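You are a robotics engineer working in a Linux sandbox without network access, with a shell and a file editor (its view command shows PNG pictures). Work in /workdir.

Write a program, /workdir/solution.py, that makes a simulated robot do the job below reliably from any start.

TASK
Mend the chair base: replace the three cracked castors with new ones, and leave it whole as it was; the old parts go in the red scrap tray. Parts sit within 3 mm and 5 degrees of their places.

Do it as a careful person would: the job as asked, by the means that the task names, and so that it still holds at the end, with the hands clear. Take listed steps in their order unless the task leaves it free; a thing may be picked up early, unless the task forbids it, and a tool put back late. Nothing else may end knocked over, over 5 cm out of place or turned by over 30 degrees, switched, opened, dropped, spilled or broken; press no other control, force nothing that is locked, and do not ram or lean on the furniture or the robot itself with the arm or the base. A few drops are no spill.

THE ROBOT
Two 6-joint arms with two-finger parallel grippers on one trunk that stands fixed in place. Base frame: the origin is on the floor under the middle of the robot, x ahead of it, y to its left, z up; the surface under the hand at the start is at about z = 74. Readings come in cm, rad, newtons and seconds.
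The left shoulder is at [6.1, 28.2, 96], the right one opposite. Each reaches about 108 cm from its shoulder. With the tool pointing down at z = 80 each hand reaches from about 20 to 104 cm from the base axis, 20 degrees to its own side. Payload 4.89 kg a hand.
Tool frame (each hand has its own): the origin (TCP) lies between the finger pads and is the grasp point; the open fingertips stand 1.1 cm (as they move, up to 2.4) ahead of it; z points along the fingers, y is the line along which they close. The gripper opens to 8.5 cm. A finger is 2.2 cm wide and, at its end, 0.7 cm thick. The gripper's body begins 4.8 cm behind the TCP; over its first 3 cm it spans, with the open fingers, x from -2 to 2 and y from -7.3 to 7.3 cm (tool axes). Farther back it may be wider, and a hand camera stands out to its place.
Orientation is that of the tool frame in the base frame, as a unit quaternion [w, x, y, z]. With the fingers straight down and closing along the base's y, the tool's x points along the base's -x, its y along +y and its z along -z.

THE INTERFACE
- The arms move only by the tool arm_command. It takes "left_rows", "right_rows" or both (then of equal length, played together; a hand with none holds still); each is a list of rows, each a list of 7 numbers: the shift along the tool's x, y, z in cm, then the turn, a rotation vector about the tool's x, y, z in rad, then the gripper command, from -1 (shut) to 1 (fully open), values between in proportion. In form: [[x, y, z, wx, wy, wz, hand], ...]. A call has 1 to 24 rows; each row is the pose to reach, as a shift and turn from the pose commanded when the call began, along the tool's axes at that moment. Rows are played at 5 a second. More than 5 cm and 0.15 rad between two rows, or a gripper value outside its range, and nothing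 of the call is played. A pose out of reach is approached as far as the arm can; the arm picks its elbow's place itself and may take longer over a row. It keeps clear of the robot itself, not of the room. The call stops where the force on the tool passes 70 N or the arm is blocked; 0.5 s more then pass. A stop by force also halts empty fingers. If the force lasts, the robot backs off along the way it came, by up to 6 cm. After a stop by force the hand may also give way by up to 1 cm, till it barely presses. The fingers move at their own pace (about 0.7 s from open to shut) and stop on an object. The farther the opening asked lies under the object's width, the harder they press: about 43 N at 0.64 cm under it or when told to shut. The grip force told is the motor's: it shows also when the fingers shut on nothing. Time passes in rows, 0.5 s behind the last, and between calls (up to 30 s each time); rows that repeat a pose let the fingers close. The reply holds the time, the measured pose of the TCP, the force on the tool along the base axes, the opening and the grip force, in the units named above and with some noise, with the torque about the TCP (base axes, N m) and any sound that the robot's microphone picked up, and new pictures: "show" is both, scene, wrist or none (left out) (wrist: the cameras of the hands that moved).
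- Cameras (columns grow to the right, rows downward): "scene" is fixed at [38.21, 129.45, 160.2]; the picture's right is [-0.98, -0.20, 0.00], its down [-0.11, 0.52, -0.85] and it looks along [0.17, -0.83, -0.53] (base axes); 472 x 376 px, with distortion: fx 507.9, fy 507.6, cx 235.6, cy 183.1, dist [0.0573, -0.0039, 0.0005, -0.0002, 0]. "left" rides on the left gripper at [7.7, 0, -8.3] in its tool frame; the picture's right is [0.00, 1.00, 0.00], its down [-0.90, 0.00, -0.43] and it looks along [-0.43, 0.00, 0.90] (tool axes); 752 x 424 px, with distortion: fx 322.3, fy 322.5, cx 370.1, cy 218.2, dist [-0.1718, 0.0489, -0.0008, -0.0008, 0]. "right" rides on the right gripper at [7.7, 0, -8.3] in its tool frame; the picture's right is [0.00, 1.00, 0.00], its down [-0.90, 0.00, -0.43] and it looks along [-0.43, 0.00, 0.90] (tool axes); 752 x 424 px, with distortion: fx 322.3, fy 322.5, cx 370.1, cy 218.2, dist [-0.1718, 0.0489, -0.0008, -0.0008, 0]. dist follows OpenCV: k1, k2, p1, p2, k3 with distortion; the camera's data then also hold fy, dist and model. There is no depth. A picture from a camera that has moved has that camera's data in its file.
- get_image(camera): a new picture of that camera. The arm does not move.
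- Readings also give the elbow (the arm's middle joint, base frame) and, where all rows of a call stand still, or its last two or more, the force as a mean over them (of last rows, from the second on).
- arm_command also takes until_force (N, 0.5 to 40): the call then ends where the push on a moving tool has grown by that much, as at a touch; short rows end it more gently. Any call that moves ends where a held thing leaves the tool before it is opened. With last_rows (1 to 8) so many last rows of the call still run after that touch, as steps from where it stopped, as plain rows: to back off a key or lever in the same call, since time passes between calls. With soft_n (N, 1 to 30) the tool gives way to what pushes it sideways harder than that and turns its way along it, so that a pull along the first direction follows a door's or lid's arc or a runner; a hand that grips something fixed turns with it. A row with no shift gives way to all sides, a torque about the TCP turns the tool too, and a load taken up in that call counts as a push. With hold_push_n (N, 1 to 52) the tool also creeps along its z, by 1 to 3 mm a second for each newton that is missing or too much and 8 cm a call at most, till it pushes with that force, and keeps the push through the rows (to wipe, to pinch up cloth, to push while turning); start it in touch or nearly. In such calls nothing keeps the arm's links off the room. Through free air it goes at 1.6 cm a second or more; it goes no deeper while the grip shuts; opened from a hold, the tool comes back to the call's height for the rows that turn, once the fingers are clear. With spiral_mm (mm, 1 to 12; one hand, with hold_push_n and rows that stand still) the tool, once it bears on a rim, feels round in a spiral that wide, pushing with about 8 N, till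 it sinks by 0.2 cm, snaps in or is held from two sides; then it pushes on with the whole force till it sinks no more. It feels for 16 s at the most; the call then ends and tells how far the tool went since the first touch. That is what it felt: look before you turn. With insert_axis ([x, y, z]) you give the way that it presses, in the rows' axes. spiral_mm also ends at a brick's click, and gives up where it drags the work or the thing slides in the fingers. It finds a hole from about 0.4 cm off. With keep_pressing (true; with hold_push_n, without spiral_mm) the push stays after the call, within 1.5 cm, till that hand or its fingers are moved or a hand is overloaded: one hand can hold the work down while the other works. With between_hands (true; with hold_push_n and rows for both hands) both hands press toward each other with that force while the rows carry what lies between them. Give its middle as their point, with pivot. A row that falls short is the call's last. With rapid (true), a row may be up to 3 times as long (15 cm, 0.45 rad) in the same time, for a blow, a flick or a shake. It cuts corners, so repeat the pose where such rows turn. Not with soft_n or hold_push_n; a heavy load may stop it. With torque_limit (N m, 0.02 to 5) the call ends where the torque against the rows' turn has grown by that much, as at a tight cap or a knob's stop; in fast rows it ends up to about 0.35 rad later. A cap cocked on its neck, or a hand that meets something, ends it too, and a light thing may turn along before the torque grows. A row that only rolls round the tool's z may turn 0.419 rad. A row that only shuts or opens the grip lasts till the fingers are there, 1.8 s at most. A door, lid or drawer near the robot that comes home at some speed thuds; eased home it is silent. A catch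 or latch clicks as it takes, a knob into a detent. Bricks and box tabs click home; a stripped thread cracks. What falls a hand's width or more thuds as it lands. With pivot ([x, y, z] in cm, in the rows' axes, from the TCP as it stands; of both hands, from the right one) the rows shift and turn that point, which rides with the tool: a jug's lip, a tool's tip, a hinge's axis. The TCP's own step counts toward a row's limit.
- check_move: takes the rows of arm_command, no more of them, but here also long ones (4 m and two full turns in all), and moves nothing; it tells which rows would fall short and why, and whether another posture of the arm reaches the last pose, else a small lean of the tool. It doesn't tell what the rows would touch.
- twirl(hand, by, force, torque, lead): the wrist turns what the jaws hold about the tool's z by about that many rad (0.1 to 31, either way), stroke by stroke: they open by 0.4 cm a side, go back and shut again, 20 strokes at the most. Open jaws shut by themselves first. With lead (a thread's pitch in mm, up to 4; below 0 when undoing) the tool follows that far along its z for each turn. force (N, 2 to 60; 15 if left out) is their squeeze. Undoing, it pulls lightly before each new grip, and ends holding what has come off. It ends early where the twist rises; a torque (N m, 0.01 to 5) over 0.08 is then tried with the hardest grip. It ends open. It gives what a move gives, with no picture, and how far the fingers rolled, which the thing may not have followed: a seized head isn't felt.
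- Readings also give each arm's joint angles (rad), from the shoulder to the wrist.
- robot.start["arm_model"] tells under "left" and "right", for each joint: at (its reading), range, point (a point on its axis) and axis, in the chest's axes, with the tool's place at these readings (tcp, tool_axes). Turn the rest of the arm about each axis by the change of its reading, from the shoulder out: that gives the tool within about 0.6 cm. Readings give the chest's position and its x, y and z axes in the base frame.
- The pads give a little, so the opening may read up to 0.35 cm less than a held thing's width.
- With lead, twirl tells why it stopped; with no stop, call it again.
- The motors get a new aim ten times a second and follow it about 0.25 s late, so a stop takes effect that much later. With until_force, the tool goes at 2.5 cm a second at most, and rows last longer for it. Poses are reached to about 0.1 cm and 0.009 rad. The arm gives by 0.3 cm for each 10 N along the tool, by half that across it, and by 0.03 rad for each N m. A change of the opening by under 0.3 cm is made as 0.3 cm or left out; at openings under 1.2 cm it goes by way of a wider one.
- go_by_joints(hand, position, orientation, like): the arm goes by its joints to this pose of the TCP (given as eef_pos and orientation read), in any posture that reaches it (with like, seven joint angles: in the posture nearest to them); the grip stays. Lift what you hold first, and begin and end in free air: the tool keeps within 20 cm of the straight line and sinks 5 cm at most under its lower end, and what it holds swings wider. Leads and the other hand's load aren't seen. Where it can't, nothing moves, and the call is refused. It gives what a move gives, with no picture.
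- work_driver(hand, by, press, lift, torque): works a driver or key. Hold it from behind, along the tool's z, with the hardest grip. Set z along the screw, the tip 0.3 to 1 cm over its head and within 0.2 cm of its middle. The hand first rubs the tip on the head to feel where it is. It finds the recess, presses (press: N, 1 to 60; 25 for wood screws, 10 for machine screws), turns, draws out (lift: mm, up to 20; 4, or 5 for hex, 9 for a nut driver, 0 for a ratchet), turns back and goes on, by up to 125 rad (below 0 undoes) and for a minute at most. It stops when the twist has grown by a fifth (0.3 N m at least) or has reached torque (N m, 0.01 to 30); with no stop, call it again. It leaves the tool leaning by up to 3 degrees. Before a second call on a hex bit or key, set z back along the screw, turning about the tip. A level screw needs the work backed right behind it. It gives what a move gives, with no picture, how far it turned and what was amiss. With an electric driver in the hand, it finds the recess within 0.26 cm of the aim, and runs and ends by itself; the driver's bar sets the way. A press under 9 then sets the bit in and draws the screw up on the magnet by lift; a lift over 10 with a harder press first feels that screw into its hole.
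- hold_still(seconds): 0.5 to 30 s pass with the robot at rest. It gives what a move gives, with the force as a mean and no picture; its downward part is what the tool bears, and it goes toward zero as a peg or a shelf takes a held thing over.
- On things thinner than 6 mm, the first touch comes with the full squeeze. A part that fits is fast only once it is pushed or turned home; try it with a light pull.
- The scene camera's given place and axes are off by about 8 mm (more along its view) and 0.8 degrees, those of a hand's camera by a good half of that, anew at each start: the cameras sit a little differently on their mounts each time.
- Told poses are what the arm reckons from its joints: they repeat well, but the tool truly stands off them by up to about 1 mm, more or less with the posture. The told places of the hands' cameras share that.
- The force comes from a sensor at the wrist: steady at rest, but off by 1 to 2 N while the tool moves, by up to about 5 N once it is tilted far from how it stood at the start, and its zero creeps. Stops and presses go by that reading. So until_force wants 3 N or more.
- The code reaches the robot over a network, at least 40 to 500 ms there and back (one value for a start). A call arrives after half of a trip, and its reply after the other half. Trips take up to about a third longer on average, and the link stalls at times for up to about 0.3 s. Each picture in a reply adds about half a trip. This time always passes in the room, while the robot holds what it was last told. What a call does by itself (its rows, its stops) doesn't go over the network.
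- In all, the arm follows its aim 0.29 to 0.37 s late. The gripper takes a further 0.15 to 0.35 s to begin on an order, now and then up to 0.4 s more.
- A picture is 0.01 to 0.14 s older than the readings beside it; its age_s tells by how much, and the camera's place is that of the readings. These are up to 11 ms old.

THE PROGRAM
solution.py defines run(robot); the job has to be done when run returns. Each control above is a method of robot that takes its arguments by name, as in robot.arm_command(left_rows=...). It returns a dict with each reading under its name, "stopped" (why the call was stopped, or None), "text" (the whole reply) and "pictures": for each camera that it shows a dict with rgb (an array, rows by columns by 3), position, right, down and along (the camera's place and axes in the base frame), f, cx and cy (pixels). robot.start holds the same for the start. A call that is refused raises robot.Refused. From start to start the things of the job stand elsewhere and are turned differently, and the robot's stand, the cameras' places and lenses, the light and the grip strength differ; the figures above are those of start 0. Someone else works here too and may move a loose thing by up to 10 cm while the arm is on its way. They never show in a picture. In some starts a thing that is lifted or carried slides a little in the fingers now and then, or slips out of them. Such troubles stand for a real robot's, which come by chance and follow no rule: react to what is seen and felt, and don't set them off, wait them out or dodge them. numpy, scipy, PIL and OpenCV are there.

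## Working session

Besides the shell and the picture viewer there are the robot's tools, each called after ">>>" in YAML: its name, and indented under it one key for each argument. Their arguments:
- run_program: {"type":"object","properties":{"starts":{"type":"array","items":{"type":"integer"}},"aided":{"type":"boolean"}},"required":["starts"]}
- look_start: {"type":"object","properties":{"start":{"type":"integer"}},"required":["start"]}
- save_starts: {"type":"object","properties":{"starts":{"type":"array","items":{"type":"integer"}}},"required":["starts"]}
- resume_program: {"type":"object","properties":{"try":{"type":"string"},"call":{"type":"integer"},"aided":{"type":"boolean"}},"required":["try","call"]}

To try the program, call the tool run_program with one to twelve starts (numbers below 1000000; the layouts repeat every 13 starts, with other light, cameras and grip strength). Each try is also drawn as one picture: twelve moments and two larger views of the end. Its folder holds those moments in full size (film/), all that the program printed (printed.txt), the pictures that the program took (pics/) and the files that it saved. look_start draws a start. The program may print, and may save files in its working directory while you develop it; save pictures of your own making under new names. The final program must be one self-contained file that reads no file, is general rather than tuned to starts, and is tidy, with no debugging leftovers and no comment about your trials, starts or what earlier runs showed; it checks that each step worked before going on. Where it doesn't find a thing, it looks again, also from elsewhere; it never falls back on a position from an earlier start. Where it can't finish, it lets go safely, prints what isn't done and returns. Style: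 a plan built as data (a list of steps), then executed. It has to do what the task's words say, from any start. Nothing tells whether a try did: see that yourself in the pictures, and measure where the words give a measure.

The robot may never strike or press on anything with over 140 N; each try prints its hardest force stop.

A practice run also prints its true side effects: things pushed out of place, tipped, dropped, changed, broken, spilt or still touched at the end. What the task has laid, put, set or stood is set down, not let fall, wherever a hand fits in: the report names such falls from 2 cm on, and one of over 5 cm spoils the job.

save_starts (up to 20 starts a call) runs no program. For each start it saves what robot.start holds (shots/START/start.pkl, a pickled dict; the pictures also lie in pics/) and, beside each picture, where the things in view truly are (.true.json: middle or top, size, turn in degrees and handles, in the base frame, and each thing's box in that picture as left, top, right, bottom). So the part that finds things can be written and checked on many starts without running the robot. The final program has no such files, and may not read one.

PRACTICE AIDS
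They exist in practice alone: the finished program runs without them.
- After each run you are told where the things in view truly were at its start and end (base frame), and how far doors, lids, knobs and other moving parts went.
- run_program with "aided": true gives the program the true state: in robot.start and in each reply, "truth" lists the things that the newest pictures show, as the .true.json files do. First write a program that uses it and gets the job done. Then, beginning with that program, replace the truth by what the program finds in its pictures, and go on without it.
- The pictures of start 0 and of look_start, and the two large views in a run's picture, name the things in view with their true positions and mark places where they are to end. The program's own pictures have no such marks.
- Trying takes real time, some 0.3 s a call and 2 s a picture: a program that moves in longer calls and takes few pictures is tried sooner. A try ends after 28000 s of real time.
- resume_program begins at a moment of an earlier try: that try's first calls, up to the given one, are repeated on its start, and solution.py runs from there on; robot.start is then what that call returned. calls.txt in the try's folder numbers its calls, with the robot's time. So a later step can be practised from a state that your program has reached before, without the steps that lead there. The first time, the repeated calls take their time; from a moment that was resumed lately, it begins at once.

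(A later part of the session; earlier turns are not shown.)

```bash
cd /workdir && wc -l src/*.py && cat src/f_job.py
```

```text
  221 src/a_shapes.py
  312 src/b_vision.py
  258 src/c_world.py
  181 src/d_arm.py
  190 src/e_plan.py
  481 src/f_job.py
 1643 total


# -------------------------------------------------------------------- the job
# A view is (x, y, z of the point looked at; the tool's yaw and lean; the camera's
# distance).  Points count from the hub's foot; the right arm mirrors y and yaw.

SURVEY = [(-8, 22, 0, 0, 10, 48), (-5, 40, 0, -25, 0, 45), (-8, 8, 6, -90, 0, 30),
          (-8, 0, 6, 0, -10, 32), (-10, 12, 6, 80, 10, 30)]
WIDER_SURVEY = [(-12, 45, 0, 70, -10, 40), (15, 20, 0, 60, -20, 42), (20, 8, 0, -20, -40, 42),
                (12, 25, 0, -90, -10, 42), (-12, 35, 0, -80, -10, 40), (-12, 15, 0, 0, -25, 36)]
OVERVIEWS = [(62, 15, 0, 0, 0, 55), (55, 30, 0, -60, -10, 55), (70, 10, 0, 0, -25, 55)]
GLANCES = [(0, -25), (-70, -5), (70, -5), (0, 0), (0, -45), (-70, -40), (70, -40)]
SEARCH = [(0, 0), (0.3, 0), (-0.3, 0), (0, 0.3), (0, -0.3), (0.6, 0), (-0.6, 0),
          (0.4, 0.35), (-0.4, -0.35), (0.4, -0.35), (-0.4, 0.35)]
ATTEMPTS, ROUNDS = 6, 3

Step = namedtuple("Step", "words action socket", defaults=[None])


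def viewpoint(target, yaw, lean, distance):
    """The tool's pose that has the hand camera look at a point."""
    return shift(*target) @ spin(z=yaw) @ spin(y=lean) @ DOWN @ shift(*(-CAMERA - distance * CAMERA_AXIS))


class Job:
    def __init__(self, robot):
        self.robot, self.world = robot, World()
        self.arms = [Arm(robot, "left"), Arm(robot, "right")]
        self.arm = self.arms[0]     # the one at work; the other is parked
        self.planner = Planner(self.world, self.arms)
        self.setbacks = 0           # in a row
        self.focus = None           # where to look after a setback

    # ---- getting about

    def way_to(self, arm, end):
        trip = arm, arm.pose, end, hand_balls(max(arm.width, arm.opening), arm.grasp), self.world.obstacles()
        legs = self.planner.route(*trip)
        return self.planner.way_out(*trip) if legs is None else legs

    def travel(self, arm, end):
        """Take an arm to a pose, with the other one parked."""
        self.park(next(other for other in self.arms if other is not arm))
        self.arm, legs = arm, self.way_to(arm, end)
        if legs is None:
            self.park(arm)
            legs = self.way_to(arm, end)
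        if legs is None:
            raise Setback(f"the {arm.hand} arm has no clear way")
        arm.go(*legs)
        arm.arrived = end

    def park(self, arm):
        if close(arm.pose, arm.parked, 3.0, 10):
            return
        legs = self.way_to(arm, arm.parked)
        if legs is None:
            arm.follow(arm.sweep(arm.pose, arm.arrived, 1.0), until_force=10)
            legs = self.way_to(arm, arm.parked)
        if legs is None:
            raise Setback(f"the {arm.hand} arm is hemmed in")
        arm.go(*legs)
        arm.arrived = arm.parked

    def back_off(self, arm):
        """Open the fingers and draw them away along themselves, as far as there is room."""
        arm.grasp = self.world.held = None
        arm.grip(GAPE)
        start, solids = arm.pose, self.world.obstacles()
        for distance in np.linspace(STANDOFF, 1.0, 4):
            way = line(start, start @ shift(z=-distance))
            if self.planner.is_clear(arm, start, way, HAND_BALLS, solids):
                arm.follow(way)
                return

    # ---- looking

    def shots_from(self, arm, poses):
        """A shot from each of the poses that the arm can get to."""
        for pose in poses:
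            balls = hand_balls(arm.width, arm.grasp)
            if self.planner.route(arm, arm.parked, pose, balls, self.world.obstacles()) is not None:
                self.travel(arm, pose)
                yield arm.shot()

    def tour(self, views, origin):
        for arm in sorted(self.arms, key=lambda arm: arm is not self.arm):
            arm.opening = FULL_OPENING
            yield from self.shots_from(arm, [viewpoint(origin + (x, y * arm.side, z), yaw * arm.side, lean, distance)
                                             for x, y, z, yaw, lean, distance in views])

    def look_again(self, place):
        """Look at a place from several sides, and make out afresh what lies there."""
        arm, world = self.arm, self.world
        x, y, _ = place - arm.shoulder
        target, swing = (*place[:2], world.top), np.degrees(np.arctan2(y, x))
        poses = [viewpoint(target, swing + yaw, lean, 36) @ shift(x=-3) for yaw, lean in GLANCES]
        shots = list(islice(self.shots_from(arm, poses), 4))
        world.loose = [castor for castor in world.loose if norm(castor.place - target) > 8 or world.scrapped(castor)]
        if shots:
            world.update(shots)

    def survey(self):
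        """Find the base, what sits in it and what lies round it."""
        world = self.world
        if not world.base and not world.find_base([arm.shot() for arm in self.arms]):
            if not any(world.find_base([shot]) for shot in self.tour(OVERVIEWS, BENCH_ABOUT * UP)):
                raise Setback("the chair base is not in sight")
        views = SURVEY + WIDER_SURVEY * bool(world.bench)
        shots = list(self.tour(views, world.base.place))
        world.calibrate(shots)
        world.map_bench(shots)
        if not all(socket.castor for socket in world.sockets):
            raise Setback("not every castor on the base could be made out")
        world.update(shots)
        self.find_missing(NUMBERS, [WIDER_SURVEY, SURVEY])

    def find_missing(self, kinds, tours=(SURVEY, WIDER_SURVEY)):
        shots = []
        for views in tours:
            if set(kinds) & set(self.world.missing):
                self.lay_aside()
                shots += self.tour(views, self.world.base.place)
                self.world.update(shots)

    def measure_grasp(self, arm, shot):
        """Fit the new castor in the hand to a shot, in the ways in which it can slide between the pads."""
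        axle = inv(arm.grasp)[:3, 1]
        by_treads = abs(axle[1]) < 0.5
        frame = spin(y=np.degrees(np.arctan2(axle[0], axle[2])) * by_treads)
        leeway = np.array([0.4, 0.03, 0.4, 0.3, 6, 8 if by_treads else 0.3])
        shots, known = [shot.of_hand(frame)], inv(arm.grasp @ frame)
        castor = Thing("new", known)
        matcher = Matcher(castor, shots, [])
        centred = matcher.climb(known, leeway * (1, 0, not by_treads, 0, 0, 0), 3)
        fits = []
        for seed in [known, *(centred @ spin(y=turn) for turn in (0, -12, 12, -25, 25)), *matcher.stem_ways(centred)]:
            castor.pose = seed
            support, share = fit_edges(shots, [castor], {castor: leeway}, (12, 6, 3, 2), stems=True)
            expected = close(castor.pose, known, 0.2, 3) * 0.03 + close(castor.pose, known, 1.5, 20) * 0.03
            fits.append((support * (1 + expected), share, castor.pose))
        _, share, pose = max(fits, key=lambda fit: fit[0])
        self.dbg = share, [round(f[0]) for f in fits], norm(between(known, pose)[3:])
        if not close(pose, known, 1.5, 20):
            raise Setback("the castor does not sit in the hand as it should")
        arm.grasp = inv(frame @ pose)

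    # ---- handling castors

    def take_hold(self, arm, castor, grasp):
        """Go to a castor, look whether it is still there, and close the fingers on it."""
        arm.opening, planned = GAPE, castor.pose
        self.planner.failed.append(planned @ grasp)
        self.focus = castor.place
        self.travel(arm, planned @ grasp @ shift(z=-STANDOFF))
        if castor in self.world.loose:
            if self.world.confirm(castor, [arm.shot()]) is False or not close(castor.pose, planned, 0.7, 1):
                raise Setback("the castor no longer lies as it did")
        tool = castor.pose @ grasp
        arm.go([tool @ shift(z=-back) for back in np.arange(STANDOFF - 1, -0.5, -1)], until_force=8)
        arm.settle(tool)
        arm.grip(0.0)
        if not 4.3 < arm.width < 5.3:
            raise Setback("the fingers did not close on the wheels")
        self.planner.failed.pop()

    def pick_up(self, move):
        arm, castor, world = move.arm, move.castor, self.world
        self.take_hold(arm, castor, move.grasp)
        if castor in world.loose:
            world.loose.remove(castor)
        else:
            self.pull_out(arm, next(socket for socket in world.sockets if socket.castor is castor))
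        arm.grasp, world.held = move.grasp, castor

    def pull_out(self, arm, socket):
        start, socket.fast = arm.pose, False
        for _ in range(8):
            arm.nudge(0.3)
            if arm.pose[2, 3] > start[2, 3] + 0.45:
                break
        socket.castor = None
        arm.go(line(arm.pose, raised(start, STEM_LENGTH + 0.6), 0.4))
        if arm.width < 4.3:
            raise Setback("the castor did not come out")

    def fetch(self, castors, grasps, goals):
        """Pick up one of the castors so that it can be taken to a goal, by way of the bench if need be."""
        for _ in range(3):
            move = next(self.planner.moves(castors, grasps, goals), None)
            if move:
                return self.pick_up(move)
            self.shift_closer(castors, grasps, goals)
        raise Setback("no grasp leads to the castor's place")

    def shift_closer(self, castors, grasps, goals):
        """Lay one of the castors in the open, if possible so that a hand can take it on to a goal."""
        planner = self.planner

        def leads_on(move):
            lies, move.castor.pose = move.castor.pose, move.goal
            onward = any(planner.moves([move.castor], grasps, goals))
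            move.castor.pose = lies
            return onward

        moves = [move for castor in castors
                 for move in islice(planner.moves([castor], ALL_GRASPS, planner.bench_goals(castor)), 20)]
        if not moves:
            raise Setback("no castor can be got hold of")
        move = next(filter(leads_on, moves), moves[0])
        self.pick_up(move)
        self.set_down([Choice(nudged(move.goal, np.r_[np.zeros(5), turn]), abs(turn)) for turn in (0, -10, 10)])
        self.look_again(move.goal[:3, 3])

    def goal_in_reach(self, goals):
        """The best of the goals for the castor as it is held now."""
        arm, planner = self.arm, self.planner
        found = planner.pairings(arm, self.world.held, [Choice(arm.grasp, 0.0)], goals)
        balls, solids = hand_balls(arm.width, arm.grasp), self.world.obstacles()
        for _, move in sorted(found, key=lambda entry: entry[0])[:6]:
            if planner.way_out(arm, arm.pose, planner.hover(move.goal) @ arm.grasp, balls, solids) is not None:
                return move.goal
        return None

    def carry(self, goals):
        """Bring the held castor over the best goal, and see there whether it still sits as it did."""
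        arm = self.arm
        for _ in range(4):
            goal, grasp = self.goal_in_reach(goals), arm.grasp
            if goal is None:
                break
            self.planner.failed.append(goal @ grasp)
            self.focus = None
            self.travel(arm, self.planner.hover(goal) @ grasp)
            self.planner.failed.pop()
            shot = arm.shot()
            if self.world.held.kind == "new":
                self.measure_grasp(arm, shot)
            if close(arm.grasp, grasp, 0.4, 5):
                return goal, shot
        raise Setback("the castor can't be brought to its place as it is held")

    def set_down(self, goals):
        """Lower the held castor till it touches, and let go."""
        arm, world, castor = self.arm, self.world, self.world.held
        goal, shot = self.carry(goals)
        castor.pose = goal
        if world.in_tray(castor):
            tray = world.props["tray"]
            planned = tray.pose
            if world.confirm(tray, [shot]) is False or not close(tray.pose, planned, 0.7, 4):
                raise Setback("the tray no longer stands where it did")
        tool = goal @ arm.grasp
        self.planner.failed.append(tool)
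        arm.settle(self.planner.hover(goal) @ arm.grasp)
        start = arm.pose
        free = (arm.follow(line(start, raised(tool, 1.2)), until_force=5)
                and arm.follow(line(arm.pose, raised(tool, -2.0), 0.14), until_force=4))
        if free or arm.pose[2, 3] > tool[2, 3] + 1.3 + min(self.setbacks, 2):
            arm.go(line(arm.pose, start))
            raise Setback("the castor did not come to rest where it should")
        self.planner.failed.pop()
        world.loose.append(castor)
        self.focus = castor.place
        self.back_off(arm)
        if world.confirm(castor, [arm.shot()]) is False:
            raise Setback("the castor did not stay where it was laid")

    def lay_aside(self):
        if self.world.held:
            self.world.held.pose = self.arm.pose @ inv(self.arm.grasp)
            self.set_down(self.planner.bench_goals(self.world.held))

    def feel_in(self, arm, seated):
        """Lower the stem with a light push, giving way sideways; how far it stays short of home."""
        bias, force = arm.nudge(), np.zeros(3)
        for _ in range(26):
            short = arm.pose[2, 3] - seated[2, 3]
            if force[2] > 4.5 and (norm(force[:2]) < 1.0 or short < 0.5):
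                break
            inside = short < STEM_LENGTH - 0.5 and force[2] < 2
            sink = 0.3 if inside and short > 0.35 else np.clip(0.025 * (6 - force[2]), 0.0, 0.12)
            force = arm.nudge(-sink, 2 * force) - bias
            if short < -0.7:
                break
        return arm.pose[2, 3] - seated[2, 3]

    def push_home(self, arm, limit, depth):
        """Push down in small steps till the stem snaps in, the limit or the depth is reached; then ease off."""
        bias, start, force = arm.nudge(), arm.pose, np.zeros(3)
        for _ in range(20):
            force = arm.nudge(-0.25, force) - bias
            if "snap" in str(arm.reply.get("heard")) or force[2] > limit or arm.pose[2, 3] < start[2, 3] - depth:
                break
        for _ in range(5):
            if force[2] > 2.5:
                force = arm.nudge(0.035 * force[2], force) - bias
        return bias

    def holds_fast(self, arm, bias):
        """Try the castor with a light pull."""
        start, force = arm.pose, np.zeros(3)
        for _ in range(9):
            force = arm.nudge(0.14, force) - bias
            risen = arm.pose[2, 3] - start[2, 3]
            if force[2] < -6 or risen > 0.4:
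                break
        arm.nudge(0.03 * force[2] if force[2] < -6 else -risen)
        return force[2] < -6

    # ---- the steps of the plan

    def scrap(self, socket=None):
        """Take the socket's cracked castor to the tray; without a socket, those that lie about."""
        world = self.world
        for _ in range(NUMBERS["cracked"] + 1):
            self.find_missing(["tray", "cracked"])
            if "tray" not in world.props:
                raise Setback("the scrap tray is not in sight")
            castors, grasps = [c for c in world.loose if c.kind == "cracked" and not world.in_tray(c)], ALL_GRASPS
            if socket and socket.holds("cracked"):
                castors, grasps = [socket.castor], FACE_GRASPS
            if not castors and not (world.held and world.held.kind == "cracked"):
                break
            goals = self.planner.tray_goals()
            self.fetch("cracked", castors, grasps, goals)
            self.set_down(goals)
        if "cracked" in world.missing and not socket:
            raise Setback("a cracked castor is not in sight")

    def stand(self, socket):
        """Stand a new castor in the socket."""
        world, goals = self.world, self.planner.socket_goals(socket)
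        if not socket.holds("new"):
            self.find_missing(["new"])
        if socket.holds("new"):
            return
        if socket.castor:
            raise Setback("the cracked castor is still in the socket")
        self.fetch("new", [castor for castor in world.loose if castor.kind == "new"], FITTING_GRASPS, goals)
        arm, castor = self.arm, world.held
        goal, _ = self.carry(goals)
        self.planner.failed.append(goal @ arm.grasp)
        for along, across in SEARCH:
            closing = (goal @ arm.grasp)[:3, 1] * (1, 1, 0)
            seated = shift(*(across * closing + along * np.cross(UP, closing)) / norm(closing)) @ goal @ arm.grasp
            arm.go(line(arm.pose, raised(seated, STEM_LENGTH + 0.35), 0.4), until_force=5)
            arm.settle(raised(seated, STEM_LENGTH + 0.35))
            short = self.feel_in(arm, seated)
            if abs(short) < 0.6:
                break
            arm.go(line(arm.pose, raised(arm.pose, STEM_LENGTH + 0.7 - short), 0.4))
            self.measure_grasp(arm, arm.shot())
        else:
            raise Setback("the stem did not find the hole")
        self.planner.failed.pop()
        arm.nudge(0.12)
        castor.pose, socket.castor = goal, castor
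        self.back_off(arm)

    def press(self, socket):
        """Take the standing castor from above, turn it as the old one was turned and press it home."""
        self.stand(socket)
        if socket.fast:
            return
        castor, planner = socket.castor, self.planner
        yaw, solids, options = heading(castor.pose), self.world.obstacles(castor), []
        turn = wrapped(socket.heading - yaw)
        for arm, grasp, by in product(self.arms, PRESSING_GRASPS, (turn, turn - np.copysign(360, turn))):
            yaws = np.linspace(yaw, yaw + by, int(abs(by) / 6) + 2)
            tools = np.array([raised(socket.seat(angle), 0.15) @ grasp for angle in yaws])
            if arm.room(tools, hand_balls(5.0), solids, self.world.top).min() > LEAST_GAP:
                cost = planner.costs(arm, tools[[0, -1]], solids).sum() + abs(by) / 180 + (arm is not self.arm)
                options.append((cost, arm, grasp, tools))
        cost, arm, grasp, tools = min(options, key=lambda option: option[0], default=(np.inf,) * 4)
        if cost == np.inf:
            raise Setback("no hand can get at the castor from above")
        castor.pose = raised(socket.seat(yaw), 0.1)
        self.take_hold(arm, castor, grasp)
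        arm.go(tools)
        arm.settle(tools[-1])
        castor.pose = socket.seat(socket.heading)
        socket.fast = self.holds_fast(arm, self.push_home(arm, 45, 0.5))
        self.back_off(arm)
        if not socket.fast:
            self.press_with_fingertips(arm, castor.pose @ grasp)
            self.take_hold(arm, castor, grasp)
            socket.fast = self.holds_fast(arm, arm.nudge())
            self.back_off(arm)
        if not socket.fast:
            raise Setback("the castor did not snap in")

    def press_with_fingertips(self, arm, tool):
        """Press on top of both wheels, harder than a grip on their faces could."""
        start, onto = arm.pose, raised(tool, WHEEL_RADIUS + fingertip(2.4) + 0.8)
        arm.grip(2.4)
        arm.go(line(start, onto, 0.5), until_force=8)
        self.push_home(arm, 58, 1.3)
        arm.go(line(arm.pose, start))

    def inspect(self):
        """Look the work over; what is amiss goes into the next plan."""
        world = self.world
        self.lay_aside()
        shots = list(self.tour(SURVEY, world.base.place))
        for socket in world.sockets:
            if socket.mended:
                seen = Matcher(socket.castor, shots, world.scene).agreement(socket.castor.pose) > 0.3
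                socket.fast = seen and abs(wrapped(world.measure_heading(socket, shots) - socket.heading)) < 4
        world.update(shots)

    def withdraw(self):
        arm = self.arm
        if self.world.held and self.setbacks > 2:
            arm.follow(line(arm.pose, raised(arm.pose, self.world.top - arm.pose[2, 3]), 0.3), until_force=4)
            self.back_off(arm)
        self.lay_aside()
        for arm in sorted(self.arms, key=lambda arm: arm is not self.arm):
            self.park(arm)

    def recover(self):
        """After a setback: get an empty hand free, and look afresh at the place where it happened."""
        arm = self.arm
        place = arm.pose[:3, 3] if self.focus is None else self.focus
        if arm.grasp is None or arm.width < 4.0:
            self.back_off(arm)
        if self.world.bench:
            self.look_again(place)

    def attempt(self, step):
        """Do a step, in several attempts if need be; whether it worked."""
        self.setbacks = min(self.setbacks, 1)
        for _ in range(ATTEMPTS):
            try:
                if self.setbacks:
                    with suppress(Setback):
                        self.recover()
                step.action(self, step.socket) if step.socket else step.action(self)
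            except Setback as setback:
                print(f"{step.words}: {setback}")
                self.setbacks += 1
            else:
                self.setbacks = 0
                return True
        return False

    def carry_out(self, plan):
        """Do the steps in turn, but go no further at a socket where one has failed."""
        failed = []
        for step in plan:
            if not (step.socket and step.socket in failed) and not self.attempt(step):
                failed.append(step.socket)
        return not failed


def mending_plan(world):
    """What is still to do: old castors out first, which leaves the most room, then the new ones in."""
    sockets = sorted((socket for socket in world.sockets if not socket.mended), key=lambda socket: socket.mouth[1])
    plan = [Step(f"scrap the cracked castor of leg {socket.number + 1}", Job.scrap, socket)
            for socket in sockets if socket.holds("cracked")]
    if len(plan) + sum(map(world.scrapped, world.loose)) < NUMBERS["cracked"]:
        plan.append(Step("scrap the cracked castors that have strayed", Job.scrap))
    for socket in sockets:
        if not socket.holds("new"):
            plan.append(Step(f"stand a new castor in leg {socket.number + 1}", Job.stand, socket))
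        plan.append(Step(f"press the castor of leg {socket.number + 1} home", Job.press, socket))
    return plan


def run(robot):
    job = Job(robot)
    left = [Step("survey the bench", Job.survey)]
    if job.carry_out(left):
        left = mending_plan(job.world)
        for _ in range(ROUNDS):
            if left:
                job.carry_out(left + [Step("look the work over", Job.inspect)])
                left = mending_plan(job.world)
    ending = [Step("take the hands away", Job.withdraw)]
    left += [] if job.carry_out(ending) else ending
    print("\n".join(f"NOT DONE: {step.words}" for step in left) or "The chair base is mended.")
```

```bash
cd /workdir && cat src/a_shapes.py src/b_vision.py
```

```text
"""Mend the chair base: scrap its cracked castors and press new ones in.

The hand cameras fit shape models to the base, the castors, the tray and what
stands in the way.  From that a plan is built as a list of steps and carried
out; a step that meets a setback is taken up again after a fresh look.

Lengths are in cm, forces in N, and poses are 4 x 4 matrices in the base frame.
"""
from collections import namedtuple
from contextlib import suppress
from copy import copy
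from itertools import islice, product

import cv2
import numpy as np
from numpy.linalg import inv, norm
from scipy.ndimage import map_coordinates
from scipy.optimize import least_squares
from scipy.spatial.transform import Rotation

UP = np.array([0.0, 0.0, 1.0])
BENCH_ABOUT = 74.0      # first guess of the bench's height; the pictures refine it
FULL_OPENING = 8.5

WHEEL_RADIUS = 2.5
HALF_AXLE = 2.35
TRAIL = 2.0             # from the stem's line to the axle
STEM_TIP = 5.5          # from the axle's height down to the stem's tip
STEM_LENGTH = 2.2
LEG_LENGTH = 23.6       # from the hub's axis to a socket
SOCKET_TOP = 8.5
TRAY_HALF = (9.0, 12.0)
TRAY_FLOOR = 0.4


class Setback(Exception):
    """A step did not go as expected."""


# ------------------------------------------------------------------ geometry

def shift(x=0.0, y=0.0, z=0.0):
    pose = np.eye(4)
    pose[:3, 3] = x, y, z
    return pose


def spin(x=0.0, y=0.0, z=0.0):
    """A turn, given as a rotation vector in degrees."""
    pose = np.eye(4)
    pose[:3, :3] = cv2.Rodrigues(np.radians([x, y, z]))[0]
    return pose


def nudged(pose, step):
    """The pose shifted by step[:3] and turned on the spot by step[3:] degrees."""
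    result = spin(*step[3:]) @ pose
    result[:3, 3] = pose[:3, 3] + step[:3]
    return result


def between(first, second):
    """The step that takes one pose to another, as nudged wants it."""
    turn = Rotation.from_matrix(second[:3, :3] @ first[:3, :3].T)
    return np.r_[second[:3, 3] - first[:3, 3], turn.as_rotvec(degrees=True)]


def close(first, second, distance, degrees):
    step = between(first, second)
    return norm(step[:3]) < distance and norm(step[3:]) < degrees


def placed(pose, points):
    """Points of a frame in its parent's; works on stacks of poses too."""
    return points @ np.swapaxes(pose[..., :3, :3], -1, -2) + pose[..., None, :3, 3]


def heading(pose):
    return np.degrees(np.arctan2(pose[1, 0], pose[0, 0]))


def wrapped(degrees):
    return (degrees + 180.0) % 360.0 - 180.0


def ramp(value, zero, one):
    return np.clip((value - zero) / (one - zero), 0.0, 1.0)


DOWN = spin(y=180)


# -------------------------------------------------------------------- shapes
# A Part is a convex piece as the cameras see it; side orders the parts of a
# castor along its axle.  A Solid is a box with rounded upright edges that the
# arms keep clear of.

Part = namedtuple("Part", "points colour side", defaults=[0.0])
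Solid = namedtuple("Solid", "pose half radius", defaults=[0.0])
Shape = namedtuple("Shape", "parts solids reach")


def outline(radius, low, high, edge):
    """(radius, height) along the side of a piece with rounded edges."""
    if not edge:
        return [(radius, low), (radius, high)]
    cut = 0.293 * edge
    return [(radius - edge, low), (radius - cut, low + cut), (radius, low + edge),
            (radius, high - edge), (radius - cut, high - cut), (radius - edge, high)]


def drum(radius, low, high, edge=0.0):
    angle = np.linspace(0, 2 * np.pi, 36, endpoint=False)
    return np.vstack([np.c_[r * np.cos(angle), r * np.sin(angle), np.full(36, z)]
                      for r, z in outline(radius, low, high, edge)])


def corners(solid):
    return placed(solid.pose, np.array(list(product((-1, 1), repeat=3))) * solid.half)


def castor_shape(colour, cap, edge):
    """Origin in the middle of the axle (y); the stem lies at -x and points along -z."""
    axle, stem = spin(x=-90), shift(x=-TRAIL)
    hood = [(-2, -2.67), (0.1, -2.67), (1.93, -1.52), (1.4, 1.03), (-1, 1.03), (-2, -0.6)]
    parts = [Part(placed(stem, drum(0.55, -STEM_TIP, -3.0, 0.15)), "steel"),
             Part(placed(stem, drum(0.88, -3.02, -0.7)), "dark"),
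             Part(np.array([(x, y, z) for x, z in hood for y in (-0.7, 0.7)]), "dark")]
    for side in (-1, 1):
        wheel = placed(axle, drum(WHEEL_RADIUS, 0.75, HALF_AXLE, edge))
        disc = placed(axle, drum(cap, HALF_AXLE, HALF_AXLE))
        parts += [Part(wheel * (1, side, 1), colour, side * 1.6),
                  Part(disc * (1, side, 1), "cap", side * 3.1)]
    solids = [Solid(axle, (WHEEL_RADIUS, WHEEL_RADIUS, HALF_AXLE), WHEEL_RADIUS),
              Solid(stem @ shift(z=-3.1), (0.9, 0.9, 2.4), 0.9)]
    return Shape(parts, solids, 6.6)


def base_shape():
    """Origin on the bench under the hub."""
    parts = [Part(drum(3.4, 2.4, 6.9), "dark")]
    solids = [Solid(shift(z=3.8), (3.6, 3.6, 3.8), 3.6), Solid(shift(z=8.7), (2.2, 2.2, 1.1), 2.2),
              Solid(shift(z=0.3), (7.0, 7.0, 0.3), 7.0)]
    leg = np.array([(x, side * y, z) for x, low, high in ((3.0, 2.46, 6.7), (22.0, 5.86, 8.04))
                    for y, z in outline(1.56, low, high, 0.43) for side in (-1, 1)])
    for number in range(5):
        out = spin(z=72 * number)
        end = out @ shift(x=LEG_LENGTH)
        parts += [Part(placed(out, leg), "dark"),
                  Part(placed(end, drum(1.645, 5.57, SOCKET_TOP, 0.1)), "dark")]
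        solids += [Solid(out @ shift(12.5, 0, 6.3) @ spin(y=-4), (9.6, 1.56, 1.1)),
                   Solid(out @ shift(12.5, 0, 5.25) @ spin(y=-10), (9.6, 1.56, 1.1)),
                   Solid(end @ shift(z=7.05), (1.65, 1.65, 1.45), 1.65)]
    parts += [Part(drum(3.0, 7.16, 7.61, 0.1), "red"), Part(drum(2.16, 8.55, 9.72, 0.15), "red")]
    return Shape(parts, solids, 30.0)


def tray_shape():
    x, y = TRAY_HALF
    walls = [Solid(shift(side * (x - 0.15), 0, 2.75), (0.15, y, 2.75)) for side in (-1, 1)]
    walls += [Solid(shift(0, side * (y - 0.15), 2.75), (x, 0.15, 2.75)) for side in (-1, 1)]
    posts = [drum(1.0, 0.1, 5.5, 0.4)[::3] + (a * (x - 1.05), b * (y - 1.05), 0) for a in (-1, 1) for b in (-1, 1)]
    return Shape([Part(np.vstack(posts), "red")], walls, 22.0)


def slab_shape(solid, colour, reach):
    return Shape([Part(corners(solid), colour)], [solid], reach)


CASTORS = ("new", "cracked")
NUMBERS = {"new": 5, "tray": 1, "block": 1, "cracked": 3}
SHAPES = {
    "new": castor_shape("blue", 1.62, 0.35),
    "cracked": castor_shape("grey", 0.8, 0.1),
    "base": base_shape(),
    "tray": tray_shape(),
    "block": slab_shape(Solid(shift(z=1.4), (12.5, 3.5, 1.4)), "wood", 20.0),
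    "leaflet": slab_shape(Solid(spin(y=-62) @ shift(15, 0, -0.2), (15, 21, 0.2)), "paper", 36.0),
}


class Thing:
    def __init__(self, kind, pose):
        self.kind, self.pose = kind, pose
        self.parts, self.solids, self.reach = SHAPES[kind]

    @property
    def place(self):
        return self.pose[:3, 3]

    @property
    def level(self):
        """Seen from above, a thing hides those of a lower level."""
        return self.place[2] + (SOCKET_TOP if self.kind == "base" else 0.0)


def solids_of(things):
    return [solid._replace(pose=thing.pose @ solid.pose) for thing in things for solid in thing.solids]


def box(low, high):
    return Solid(shift(*np.add(low, high) / 2), np.subtract(high, low) / 2)


def placed_balls(pose, balls):
    """Balls are rows of x, y, z and radius."""
    centres = placed(pose, balls[:, :3])
    return np.concatenate([centres, np.broadcast_to(balls[:, 3:], (*centres.shape[:-1], 1))], axis=-1)


def clearance(balls, solids):
    """The least gap between a set of balls and the solids; works on stacks of sets too."""
    centres, radii = balls.reshape(-1, 4)[:, :3].T, balls[..., 3]
    least = np.full(radii.size, 99.0)
    for pose, half, radius in solids:
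        x, y, z = abs(pose[:3, :3].T @ (centres - pose[:3, 3:])) - np.reshape(half, (3, 1))
        x, y = x + radius, y + radius
        across = np.sqrt(np.maximum(x, 0) ** 2 + np.maximum(y, 0) ** 2) + np.minimum(np.maximum(x, y), 0) - radius
        gap = np.sqrt(np.maximum(across, 0) ** 2 + np.maximum(z, 0) ** 2) + np.minimum(np.maximum(across, z), 0)
        least = np.minimum(least, gap)
    return (least.reshape(radii.shape) - radii).min(axis=-1)

# ------------------------------------------------------------------ pictures

SIZE = (900, 500)
LENS = np.array([[322.0, 0, 450], [0, 322.0, 250], [0, 0, 1]])
NOTHING, BLIND = 255, 254                   # labels beside those of drawn parts
MAP_CORNER, MAP_CELL, MAP_SIZE = np.array([15.0, -100.0]), 0.5, (220, 400)
MAP_X, MAP_Y = MAP_CORNER[:, None, None] + MAP_CELL * np.indices(MAP_SIZE[::-1])[::-1]

ON_BENCH = np.array([1, 1, 0, 0, 0, 1.0])   # freedoms of a thing that lies flat
STRIDES = np.array([0.6, 0.6, 0.6, 16, 16, 16])


class Eye:
    """A hand camera: its colour cast and how far it sits off its told place."""

    def __init__(self, picture):
        pixels = cv2.blur(picture["rgb"].astype(np.float32), (5, 5))[::4, ::4].reshape(-1, 3)
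        light = pixels.min(axis=1)
        low, high = np.percentile(light, (55, 90))
        self.bench_colour = np.median(pixels[(light >= low) & (light <= high)], axis=0)
        self.mount = np.eye(4)


def pinhole(points, lens=LENS):
    return points[..., :2] / np.maximum(points[..., 2:], 0.5) * lens[0, 0] + lens[:2, 2]


class Shot:
    """An undistorted picture, with each pixel's share of the colours that matter."""

    def __init__(self, picture, eye, tool, carried):
        self.eye, self.tool = eye, tool
        self.told = shift(*picture["position"])
        axes = np.array([picture["right"], picture["down"], picture["along"]]).T
        self.told[:3, :3] = Rotation.from_matrix(axes).as_matrix()
        lens = np.array([[picture["f"], 0, picture["cx"]], [0, picture["fy"], picture["cy"]], [0, 0, 1]])
        across, down = cv2.initUndistortRectifyMap(lens, np.array(picture["dist"], float), None,
                                                   LENS, SIZE, cv2.CV_32FC1)
        rows, columns = picture["rgb"].shape[:2]
        self.framed = (across > 2) & (down > 2) & (across < columns - 3) & (down < rows - 3)
        colour = cv2.remap(picture["rgb"].astype(np.float32) / eye.bench_colour, across, down,
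                           cv2.INTER_CUBIC, borderMode=cv2.BORDER_REPLICATE)
        self.colour = cv2.GaussianBlur(np.maximum(colour, 0), (0, 0), 0.7)
        self.share = self.colour_shares()
        covered = np.zeros(SIZE[::-1], np.uint8)
        for _, pixels, rim in silhouettes(carried, inv(self.camera) @ tool, LENS):
            fill(covered, pixels[rim], 1)
        self.usable = self.framed & (cv2.dilate(covered, None, iterations=2) == 0)

    def colour_shares(self):
        red, green, blue = cv2.split(cv2.GaussianBlur(self.colour, (0, 0), 0.8) + 0.04)
        warmth, redness = np.log(red / blue), np.log(red / green)
        light = np.maximum(red, blue)
        share = {"blue": ramp(warmth, -0.3, -0.7) * ramp(blue, 0.1, 0.18),
                 "red": ramp(redness, 0.4, 0.7) * ramp(red, 0.15, 0.25),
                 "wood": ramp(redness - 0.3 * warmth, -0.02, 0.015) * ramp(redness, 0.4, 0.3) * ramp(warmth, 0.2, 0.3),
                 "bench": ramp(abs(warmth), 0.12, 0.06) * ramp(light, 0.5, 0.65)}
        share["dark"] = ramp(light, 0.54, 0.36) * (1 - share["blue"]) * (1 - share["red"])
        pale = ramp(abs(warmth), 0.38, 0.28) * ramp(light, 0.25, 0.4)
        share["warm"] = pale * ramp(warmth - redness, 0.03, 0.07)
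        share["grey"] = 0.55 * pale + 0.45 * share["warm"]
        share["cap"] = ramp(light, 0.8, 0.55) * (1 - share["blue"]) * (1 - share["red"])
        patch = np.ones((5, 5), np.uint8)
        relief = cv2.morphologyEx(red + green + blue, cv2.MORPH_GRADIENT, patch)
        glint = ramp(relief / np.percentile(relief[self.framed], 50), 1.3, 3.0)
        share["steel"] = 0.5 + (glint - 0.5) * cv2.erode(pale * ramp(light, 0.3, 0.4), patch, iterations=2)
        return share

    @property
    def camera(self):
        return self.told @ self.eye.mount

    def of_hand(self, frame):
        """The same picture for a look at what the hand holds, in a frame of that hand."""
        shot = copy(self)
        shot.told, shot.usable = inv(self.tool @ frame) @ self.told, self.framed
        return shot

    def labels(self, things):
        """The things drawn back to front: a label image, and per label what it is."""
        image, drawn = np.full(SIZE[::-1], NOTHING, np.uint8), []
        for thing in sorted(things, key=lambda t: t.level):
            for part, pixels, rim in silhouettes(thing.parts, inv(self.camera) @ thing.pose, LENS):
                fill(image, pixels[rim], len(drawn))
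                drawn.append((thing, part, pixels, rim))
        return image, drawn

    def beside(self, things):
        """Which pixels show something other than the fingers and these things."""
        image, _ = self.labels(things)
        return self.usable & (cv2.erode(image, np.ones((5, 5), np.uint8)) == NOTHING)


def silhouettes(parts, view, lens):
    """Each part's pixels and the indices of its rim, farthest part first."""
    along_axle = -view[:3, 1] @ view[:3, 3]
    for part in sorted(parts, key=lambda p: -abs(along_axle - p.side)):
        points = placed(view, part.points)
        if points[:, 2].min() > 1.0:
            pixels = pinhole(points, lens)
            yield part, pixels, cv2.convexHull(pixels.astype(np.float32), returnPoints=False)[:, 0]


def fill(image, polygon, label):
    cv2.fillConvexPoly(image, (polygon * 16).astype(np.int32), label, shift=4)


def from_above(shots, layers, masks, height):
    """The mean of one layer per shot on a level plane, and how many shots saw each cell."""
    plane = np.array([[MAP_CELL, 0, MAP_CORNER[0]], [0, MAP_CELL, MAP_CORNER[1]], [0, 0, height], [0, 0, 1]])
    rows, columns = np.indices(MAP_X.shape)
    total = count = 0
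    for shot, layer, mask in zip(shots, layers, masks):
        warp = LENS @ inv(shot.camera)[:3] @ plane
        seen = cv2.warpPerspective(np.dstack([layer * mask, mask]).astype(np.float32), warp, MAP_SIZE,
                                   flags=cv2.INTER_LINEAR | cv2.WARP_INVERSE_MAP)
        depth = warp[2, 0] * columns + warp[2, 1] * rows + warp[2, 2]
        seen[(depth < 5) | (depth > 75)] = 0
        total, count = total + seen[..., 0], count + seen[..., 1]
    return total / np.maximum(count, 0.5), count


def disc_mean(image, radius):
    cells = 2 * int(radius / MAP_CELL) + 1
    disc = cv2.getStructuringElement(cv2.MORPH_ELLIPSE, (cells, cells)).astype(np.float32)
    return cv2.filter2D(image.astype(np.float32), -1, disc / disc.sum())


def peaks(votes, least, apart, most):
    """The places (x, y) of a map's highest peaks."""
    votes = votes.astype(np.float32)
    for _ in range(most):
        _, best, _, cell = cv2.minMaxLoc(votes)
        if best < least:
            return
        yield MAP_CORNER + MAP_CELL * np.array(cell)
        cv2.circle(votes, cell, int(apart / MAP_CELL), 0.0, -1)


# ------------------------------------------------------------- fitting shapes

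class Matcher:
    """Scores poses of a thing by how well its parts cover pixels of their colours."""

    def __init__(self, thing, shots, scene, most=4):
        self.parts = thing.parts
        self.colours = sorted({part.colour for part in self.parts})
        self.size = size = 64 if thing.reach < 25 else 160
        self.cells = np.indices((size, size))
        ahead = [t for t in scene if t is not thing and t.level > thing.level - 1]
        screens = solids_of(t for t in scene if t.kind in ("tray", "leaflet") and thing.kind in CASTORS)
        patches = []
        for shot in shots:
            ray = placed(inv(shot.camera), thing.place)[0]
            sight = np.linspace(np.r_[thing.place + UP, 0.4], np.r_[shot.camera[:3, 3], 0.4], 80)
            if ray[2] < 0.4 * norm(ray) or clearance(sight, screens) < 0:
                continue
            facing = np.eye(4)
            facing[:3, :3] = Rotation.align_vectors([ray], [UP])[0].as_matrix()
            focal = size / 2 * norm(ray) / thing.reach
            lens = np.array([[focal, 0, size / 2], [0, focal, size / 2], [0, 0, 1]])
            layers = [shot.beside(ahead)] + [shot.share[c] for c in self.colours]
            open_view, *shares = [
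                cv2.warpPerspective(layer.astype(np.float32), LENS @ facing[:3, :3] @ inv(lens), (size, size),
                                    flags=cv2.INTER_LINEAR | cv2.WARP_INVERSE_MAP) for layer in layers]
            gains = np.array([0 * open_view] + [(2 * share - 1) * open_view for share in shares])
            patch = (inv(shot.camera @ facing), lens, gains, open_view)
            area = self.draw(patch, thing.pose) > 0
            in_view = open_view[area].sum() / max(area.sum(), 1)
            if in_view > (0.25 if thing.kind in CASTORS else 0.1):
                patches.append((in_view / np.sqrt(norm(ray)), in_view, patch))
        patches = sorted(patches, key=lambda entry: -entry[0])[:most]
        self.in_view = sum(entry[1] for entry in patches)
        self.patches = [entry[2] for entry in patches]

    def draw(self, patch, pose):
        image = np.zeros((self.size, self.size), np.uint8)
        for part, pixels, rim in silhouettes(self.parts, patch[0] @ pose, patch[1]):
            fill(image, pixels[rim], 1 + self.colours.index(part.colour))
        return image

    def score(self, pose):
        return sum(patch[2][(self.draw(patch, pose), *self.cells)].sum() for patch in self.patches)

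    def agreement(self, pose):
        """From -1 (a colour of the thing is nowhere) to 1 (all that can be seen of it is there)."""
        sums = {"own": np.zeros(2), "dark": np.zeros(2), "around": np.zeros(2)}
        for patch in self.patches:
            gains, open_view = patch[2:]
            image = self.draw(patch, pose)
            sure = cv2.morphologyEx(image, cv2.MORPH_GRADIENT, None) == 0
            for label, colour in enumerate(self.colours, 1):
                area = sure & (image == label) & (colour != "steel")
                sums["dark" if colour in ("dark", "cap") else "own"] += gains[label][area].sum(), open_view[area].sum()
            if len(self.parts) == 1:
                area = sure & (cv2.dilate(image, None, iterations=2) > image)
                sums["around"] += -gains[1][area].sum(), open_view[area].sum()
        means = [gain / area + 0.2 * (name != "own") for name, (gain, area) in sums.items() if area > 10]
        return min(means, default=-1.0)

    def climb(self, pose, strides, halvings):
        best = self.score(pose)
        steps = [sign * row for row in np.diag(strides) if row.any() for sign in (1, -1)]
        for scale in 0.5 ** np.arange(halvings):
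            for _ in range(12):
                before = best
                for step in steps:
                    trial = nudged(pose, scale * step)
                    score = self.score(trial)
                    if score > best:
                        best, pose = score, trial
                if best == before:
                    break
        return pose

    def search(self, seeds, strides, keep=3):
        seeds = sorted(seeds, key=self.score, reverse=True)[:keep]
        best = max((self.climb(seed, strides, 2) for seed in seeds), key=self.score)
        return self.climb(best, strides / 2, 3)

    def stem_ways(self, pose):
        """With a castor's wheels left where they are: the best pose, and the best of its mirror images."""
        return [max((pose @ spin(z=flip) @ spin(y=tilt) for tilt in range(0, 360, 4)), key=self.score)
                for flip in (0, 180)]


def edge_matches(shot, scene, targets, span, stems=False):
    """For points on the targets' visible rims: (thing, segment ends, edge pixel nearby, whether there is one)."""
    image, drawn = shot.labels(scene)
    colours = np.array([part.colour for _, part, _, _ in drawn] + ["none"] * (256 - len(drawn)))
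    offsets = np.arange(-span - 2, span + 2.1, 0.5)
    for label, (thing, part, pixels, rim) in enumerate(drawn):
        if thing not in targets or part.colour == "steel" and not stems:
            continue
        sides = pixels[np.roll(rim, -1)] - pixels[rim]
        lengths = norm(sides, axis=1)
        ends = np.r_[0, np.cumsum(lengths)]
        stations = np.arange(0, min(ends[-1], 4000), 3.0)
        side = np.searchsorted(ends, stations, "right") - 1
        along = sides[side] / lengths[side, None]
        points = pixels[rim[side]] + along * (stations - ends[side])[:, None]
        normals = along[:, ::-1] * (1, -1)
        visible = np.ones(len(points), bool)
        for offset in (-2, 2, 4):
            column, row = np.clip(np.round(points + offset * normals), 0, np.array(SIZE) - 1).astype(int).T
            there = image[row, column]
            behind = ((there < label) | (there == NOTHING)) & (colours[there] != part.colour)
            visible &= shot.usable[row, column] & (behind if offset > 0 else there == label)
        if not visible.any():
            continue
        points, normals, side = points[visible], normals[visible], side[visible]
        probes = (points[:, None] + normals[:, None] * offsets[:, None]).transpose(2, 0, 1)[::-1]
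        share, *colour = [map_coordinates(layer, probes, order=1, mode="nearest")
                          for layer in (shot.share[part.colour], *shot.colour.transpose(2, 0, 1))]
        colour = np.array(colour)
        contrast = norm(colour[..., 4:] - colour[..., :-4], axis=0)
        before, here, after = contrast[:, 1:-3], contrast[:, 2:-2], contrast[:, 3:-1]
        strength = here * (here >= before) * (here >= after) * (here > 0.07)
        strength *= (0.15 + share[:, :-8]) * (1.15 - share[:, 8:])
        pick = np.arange(len(points)), strength.argmax(axis=1)
        bend = np.minimum(before[pick] - 2 * here[pick] + after[pick], -1e-6)
        offset = offsets[pick[1] + 4] + 0.25 * (before[pick] - after[pick]) / bend
        segments = part.points[np.c_[rim[side], np.roll(rim, -1)[side]]]
        yield thing, segments, points + normals * offset[:, None], strength[pick] > 0.02


def fit_edges(shots, scene, leeway, spans, eyes=(), stems=False):
    """Move things, and the eyes on their mounts, till the shapes' rims lie on the pictures' edges.

    leeway gives for each thing how far (cm and degrees) it may be expected to move.
    Returns how many points of the visible rims end on an edge, and their share.
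    """
    things = list(leeway)
    scales = np.array([leeway[thing] for thing in things] + [[0.5] * 6 for _ in eyes], float)
    origins = [thing.pose for thing in things] + [eye.mount for eye in eyes]
    free = scales > 0

    def adopt(values):
        steps = np.zeros_like(scales)
        steps[free] = values * scales[free]
        poses = [nudged(origin, step) for origin, step in zip(origins, steps)]
        for thing, pose in zip(things, poses):
            thing.pose = pose
        for eye, pose in zip(eyes, poses[len(things):]):
            eye.mount = pose

    def misfit(values, matches, softness):
        adopt(values)
        result = [values]
        for shot, thing, segments, pixels in matches:
            ends = pinhole(placed(inv(shot.camera) @ thing.pose, segments))
            along, to = ends[:, 1] - ends[:, 0], pixels - ends[:, 0]
            gap = (to[:, 0] * along[:, 1] - to[:, 1] * along[:, 0]) / norm(along, axis=1)
            result.append(np.sign(gap) * softness * np.sqrt(np.log1p((gap / softness) ** 2)))
        return np.concatenate(result)

    values = np.zeros(free.sum())
    for span in spans:
        matches, visible = [], 1
        for shot in shots:
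            rims = list(edge_matches(shot, scene, things, span, stems))
            for thing in things:
                own = [rim[1:] for rim in rims if rim[0] is thing]
                if own:
                    segments, pixels, found = map(np.concatenate, zip(*own))
                    matches.append((shot, thing, segments[found], pixels[found]))
                    visible += len(found)
        values = least_squares(misfit, values, args=(matches, max(0.5, span / 4)), max_nfev=12).x
        adopt(values)
    support = np.exp(-misfit(values, matches, 1.0)[len(values):] ** 2).sum()
    return support, support / visible
```

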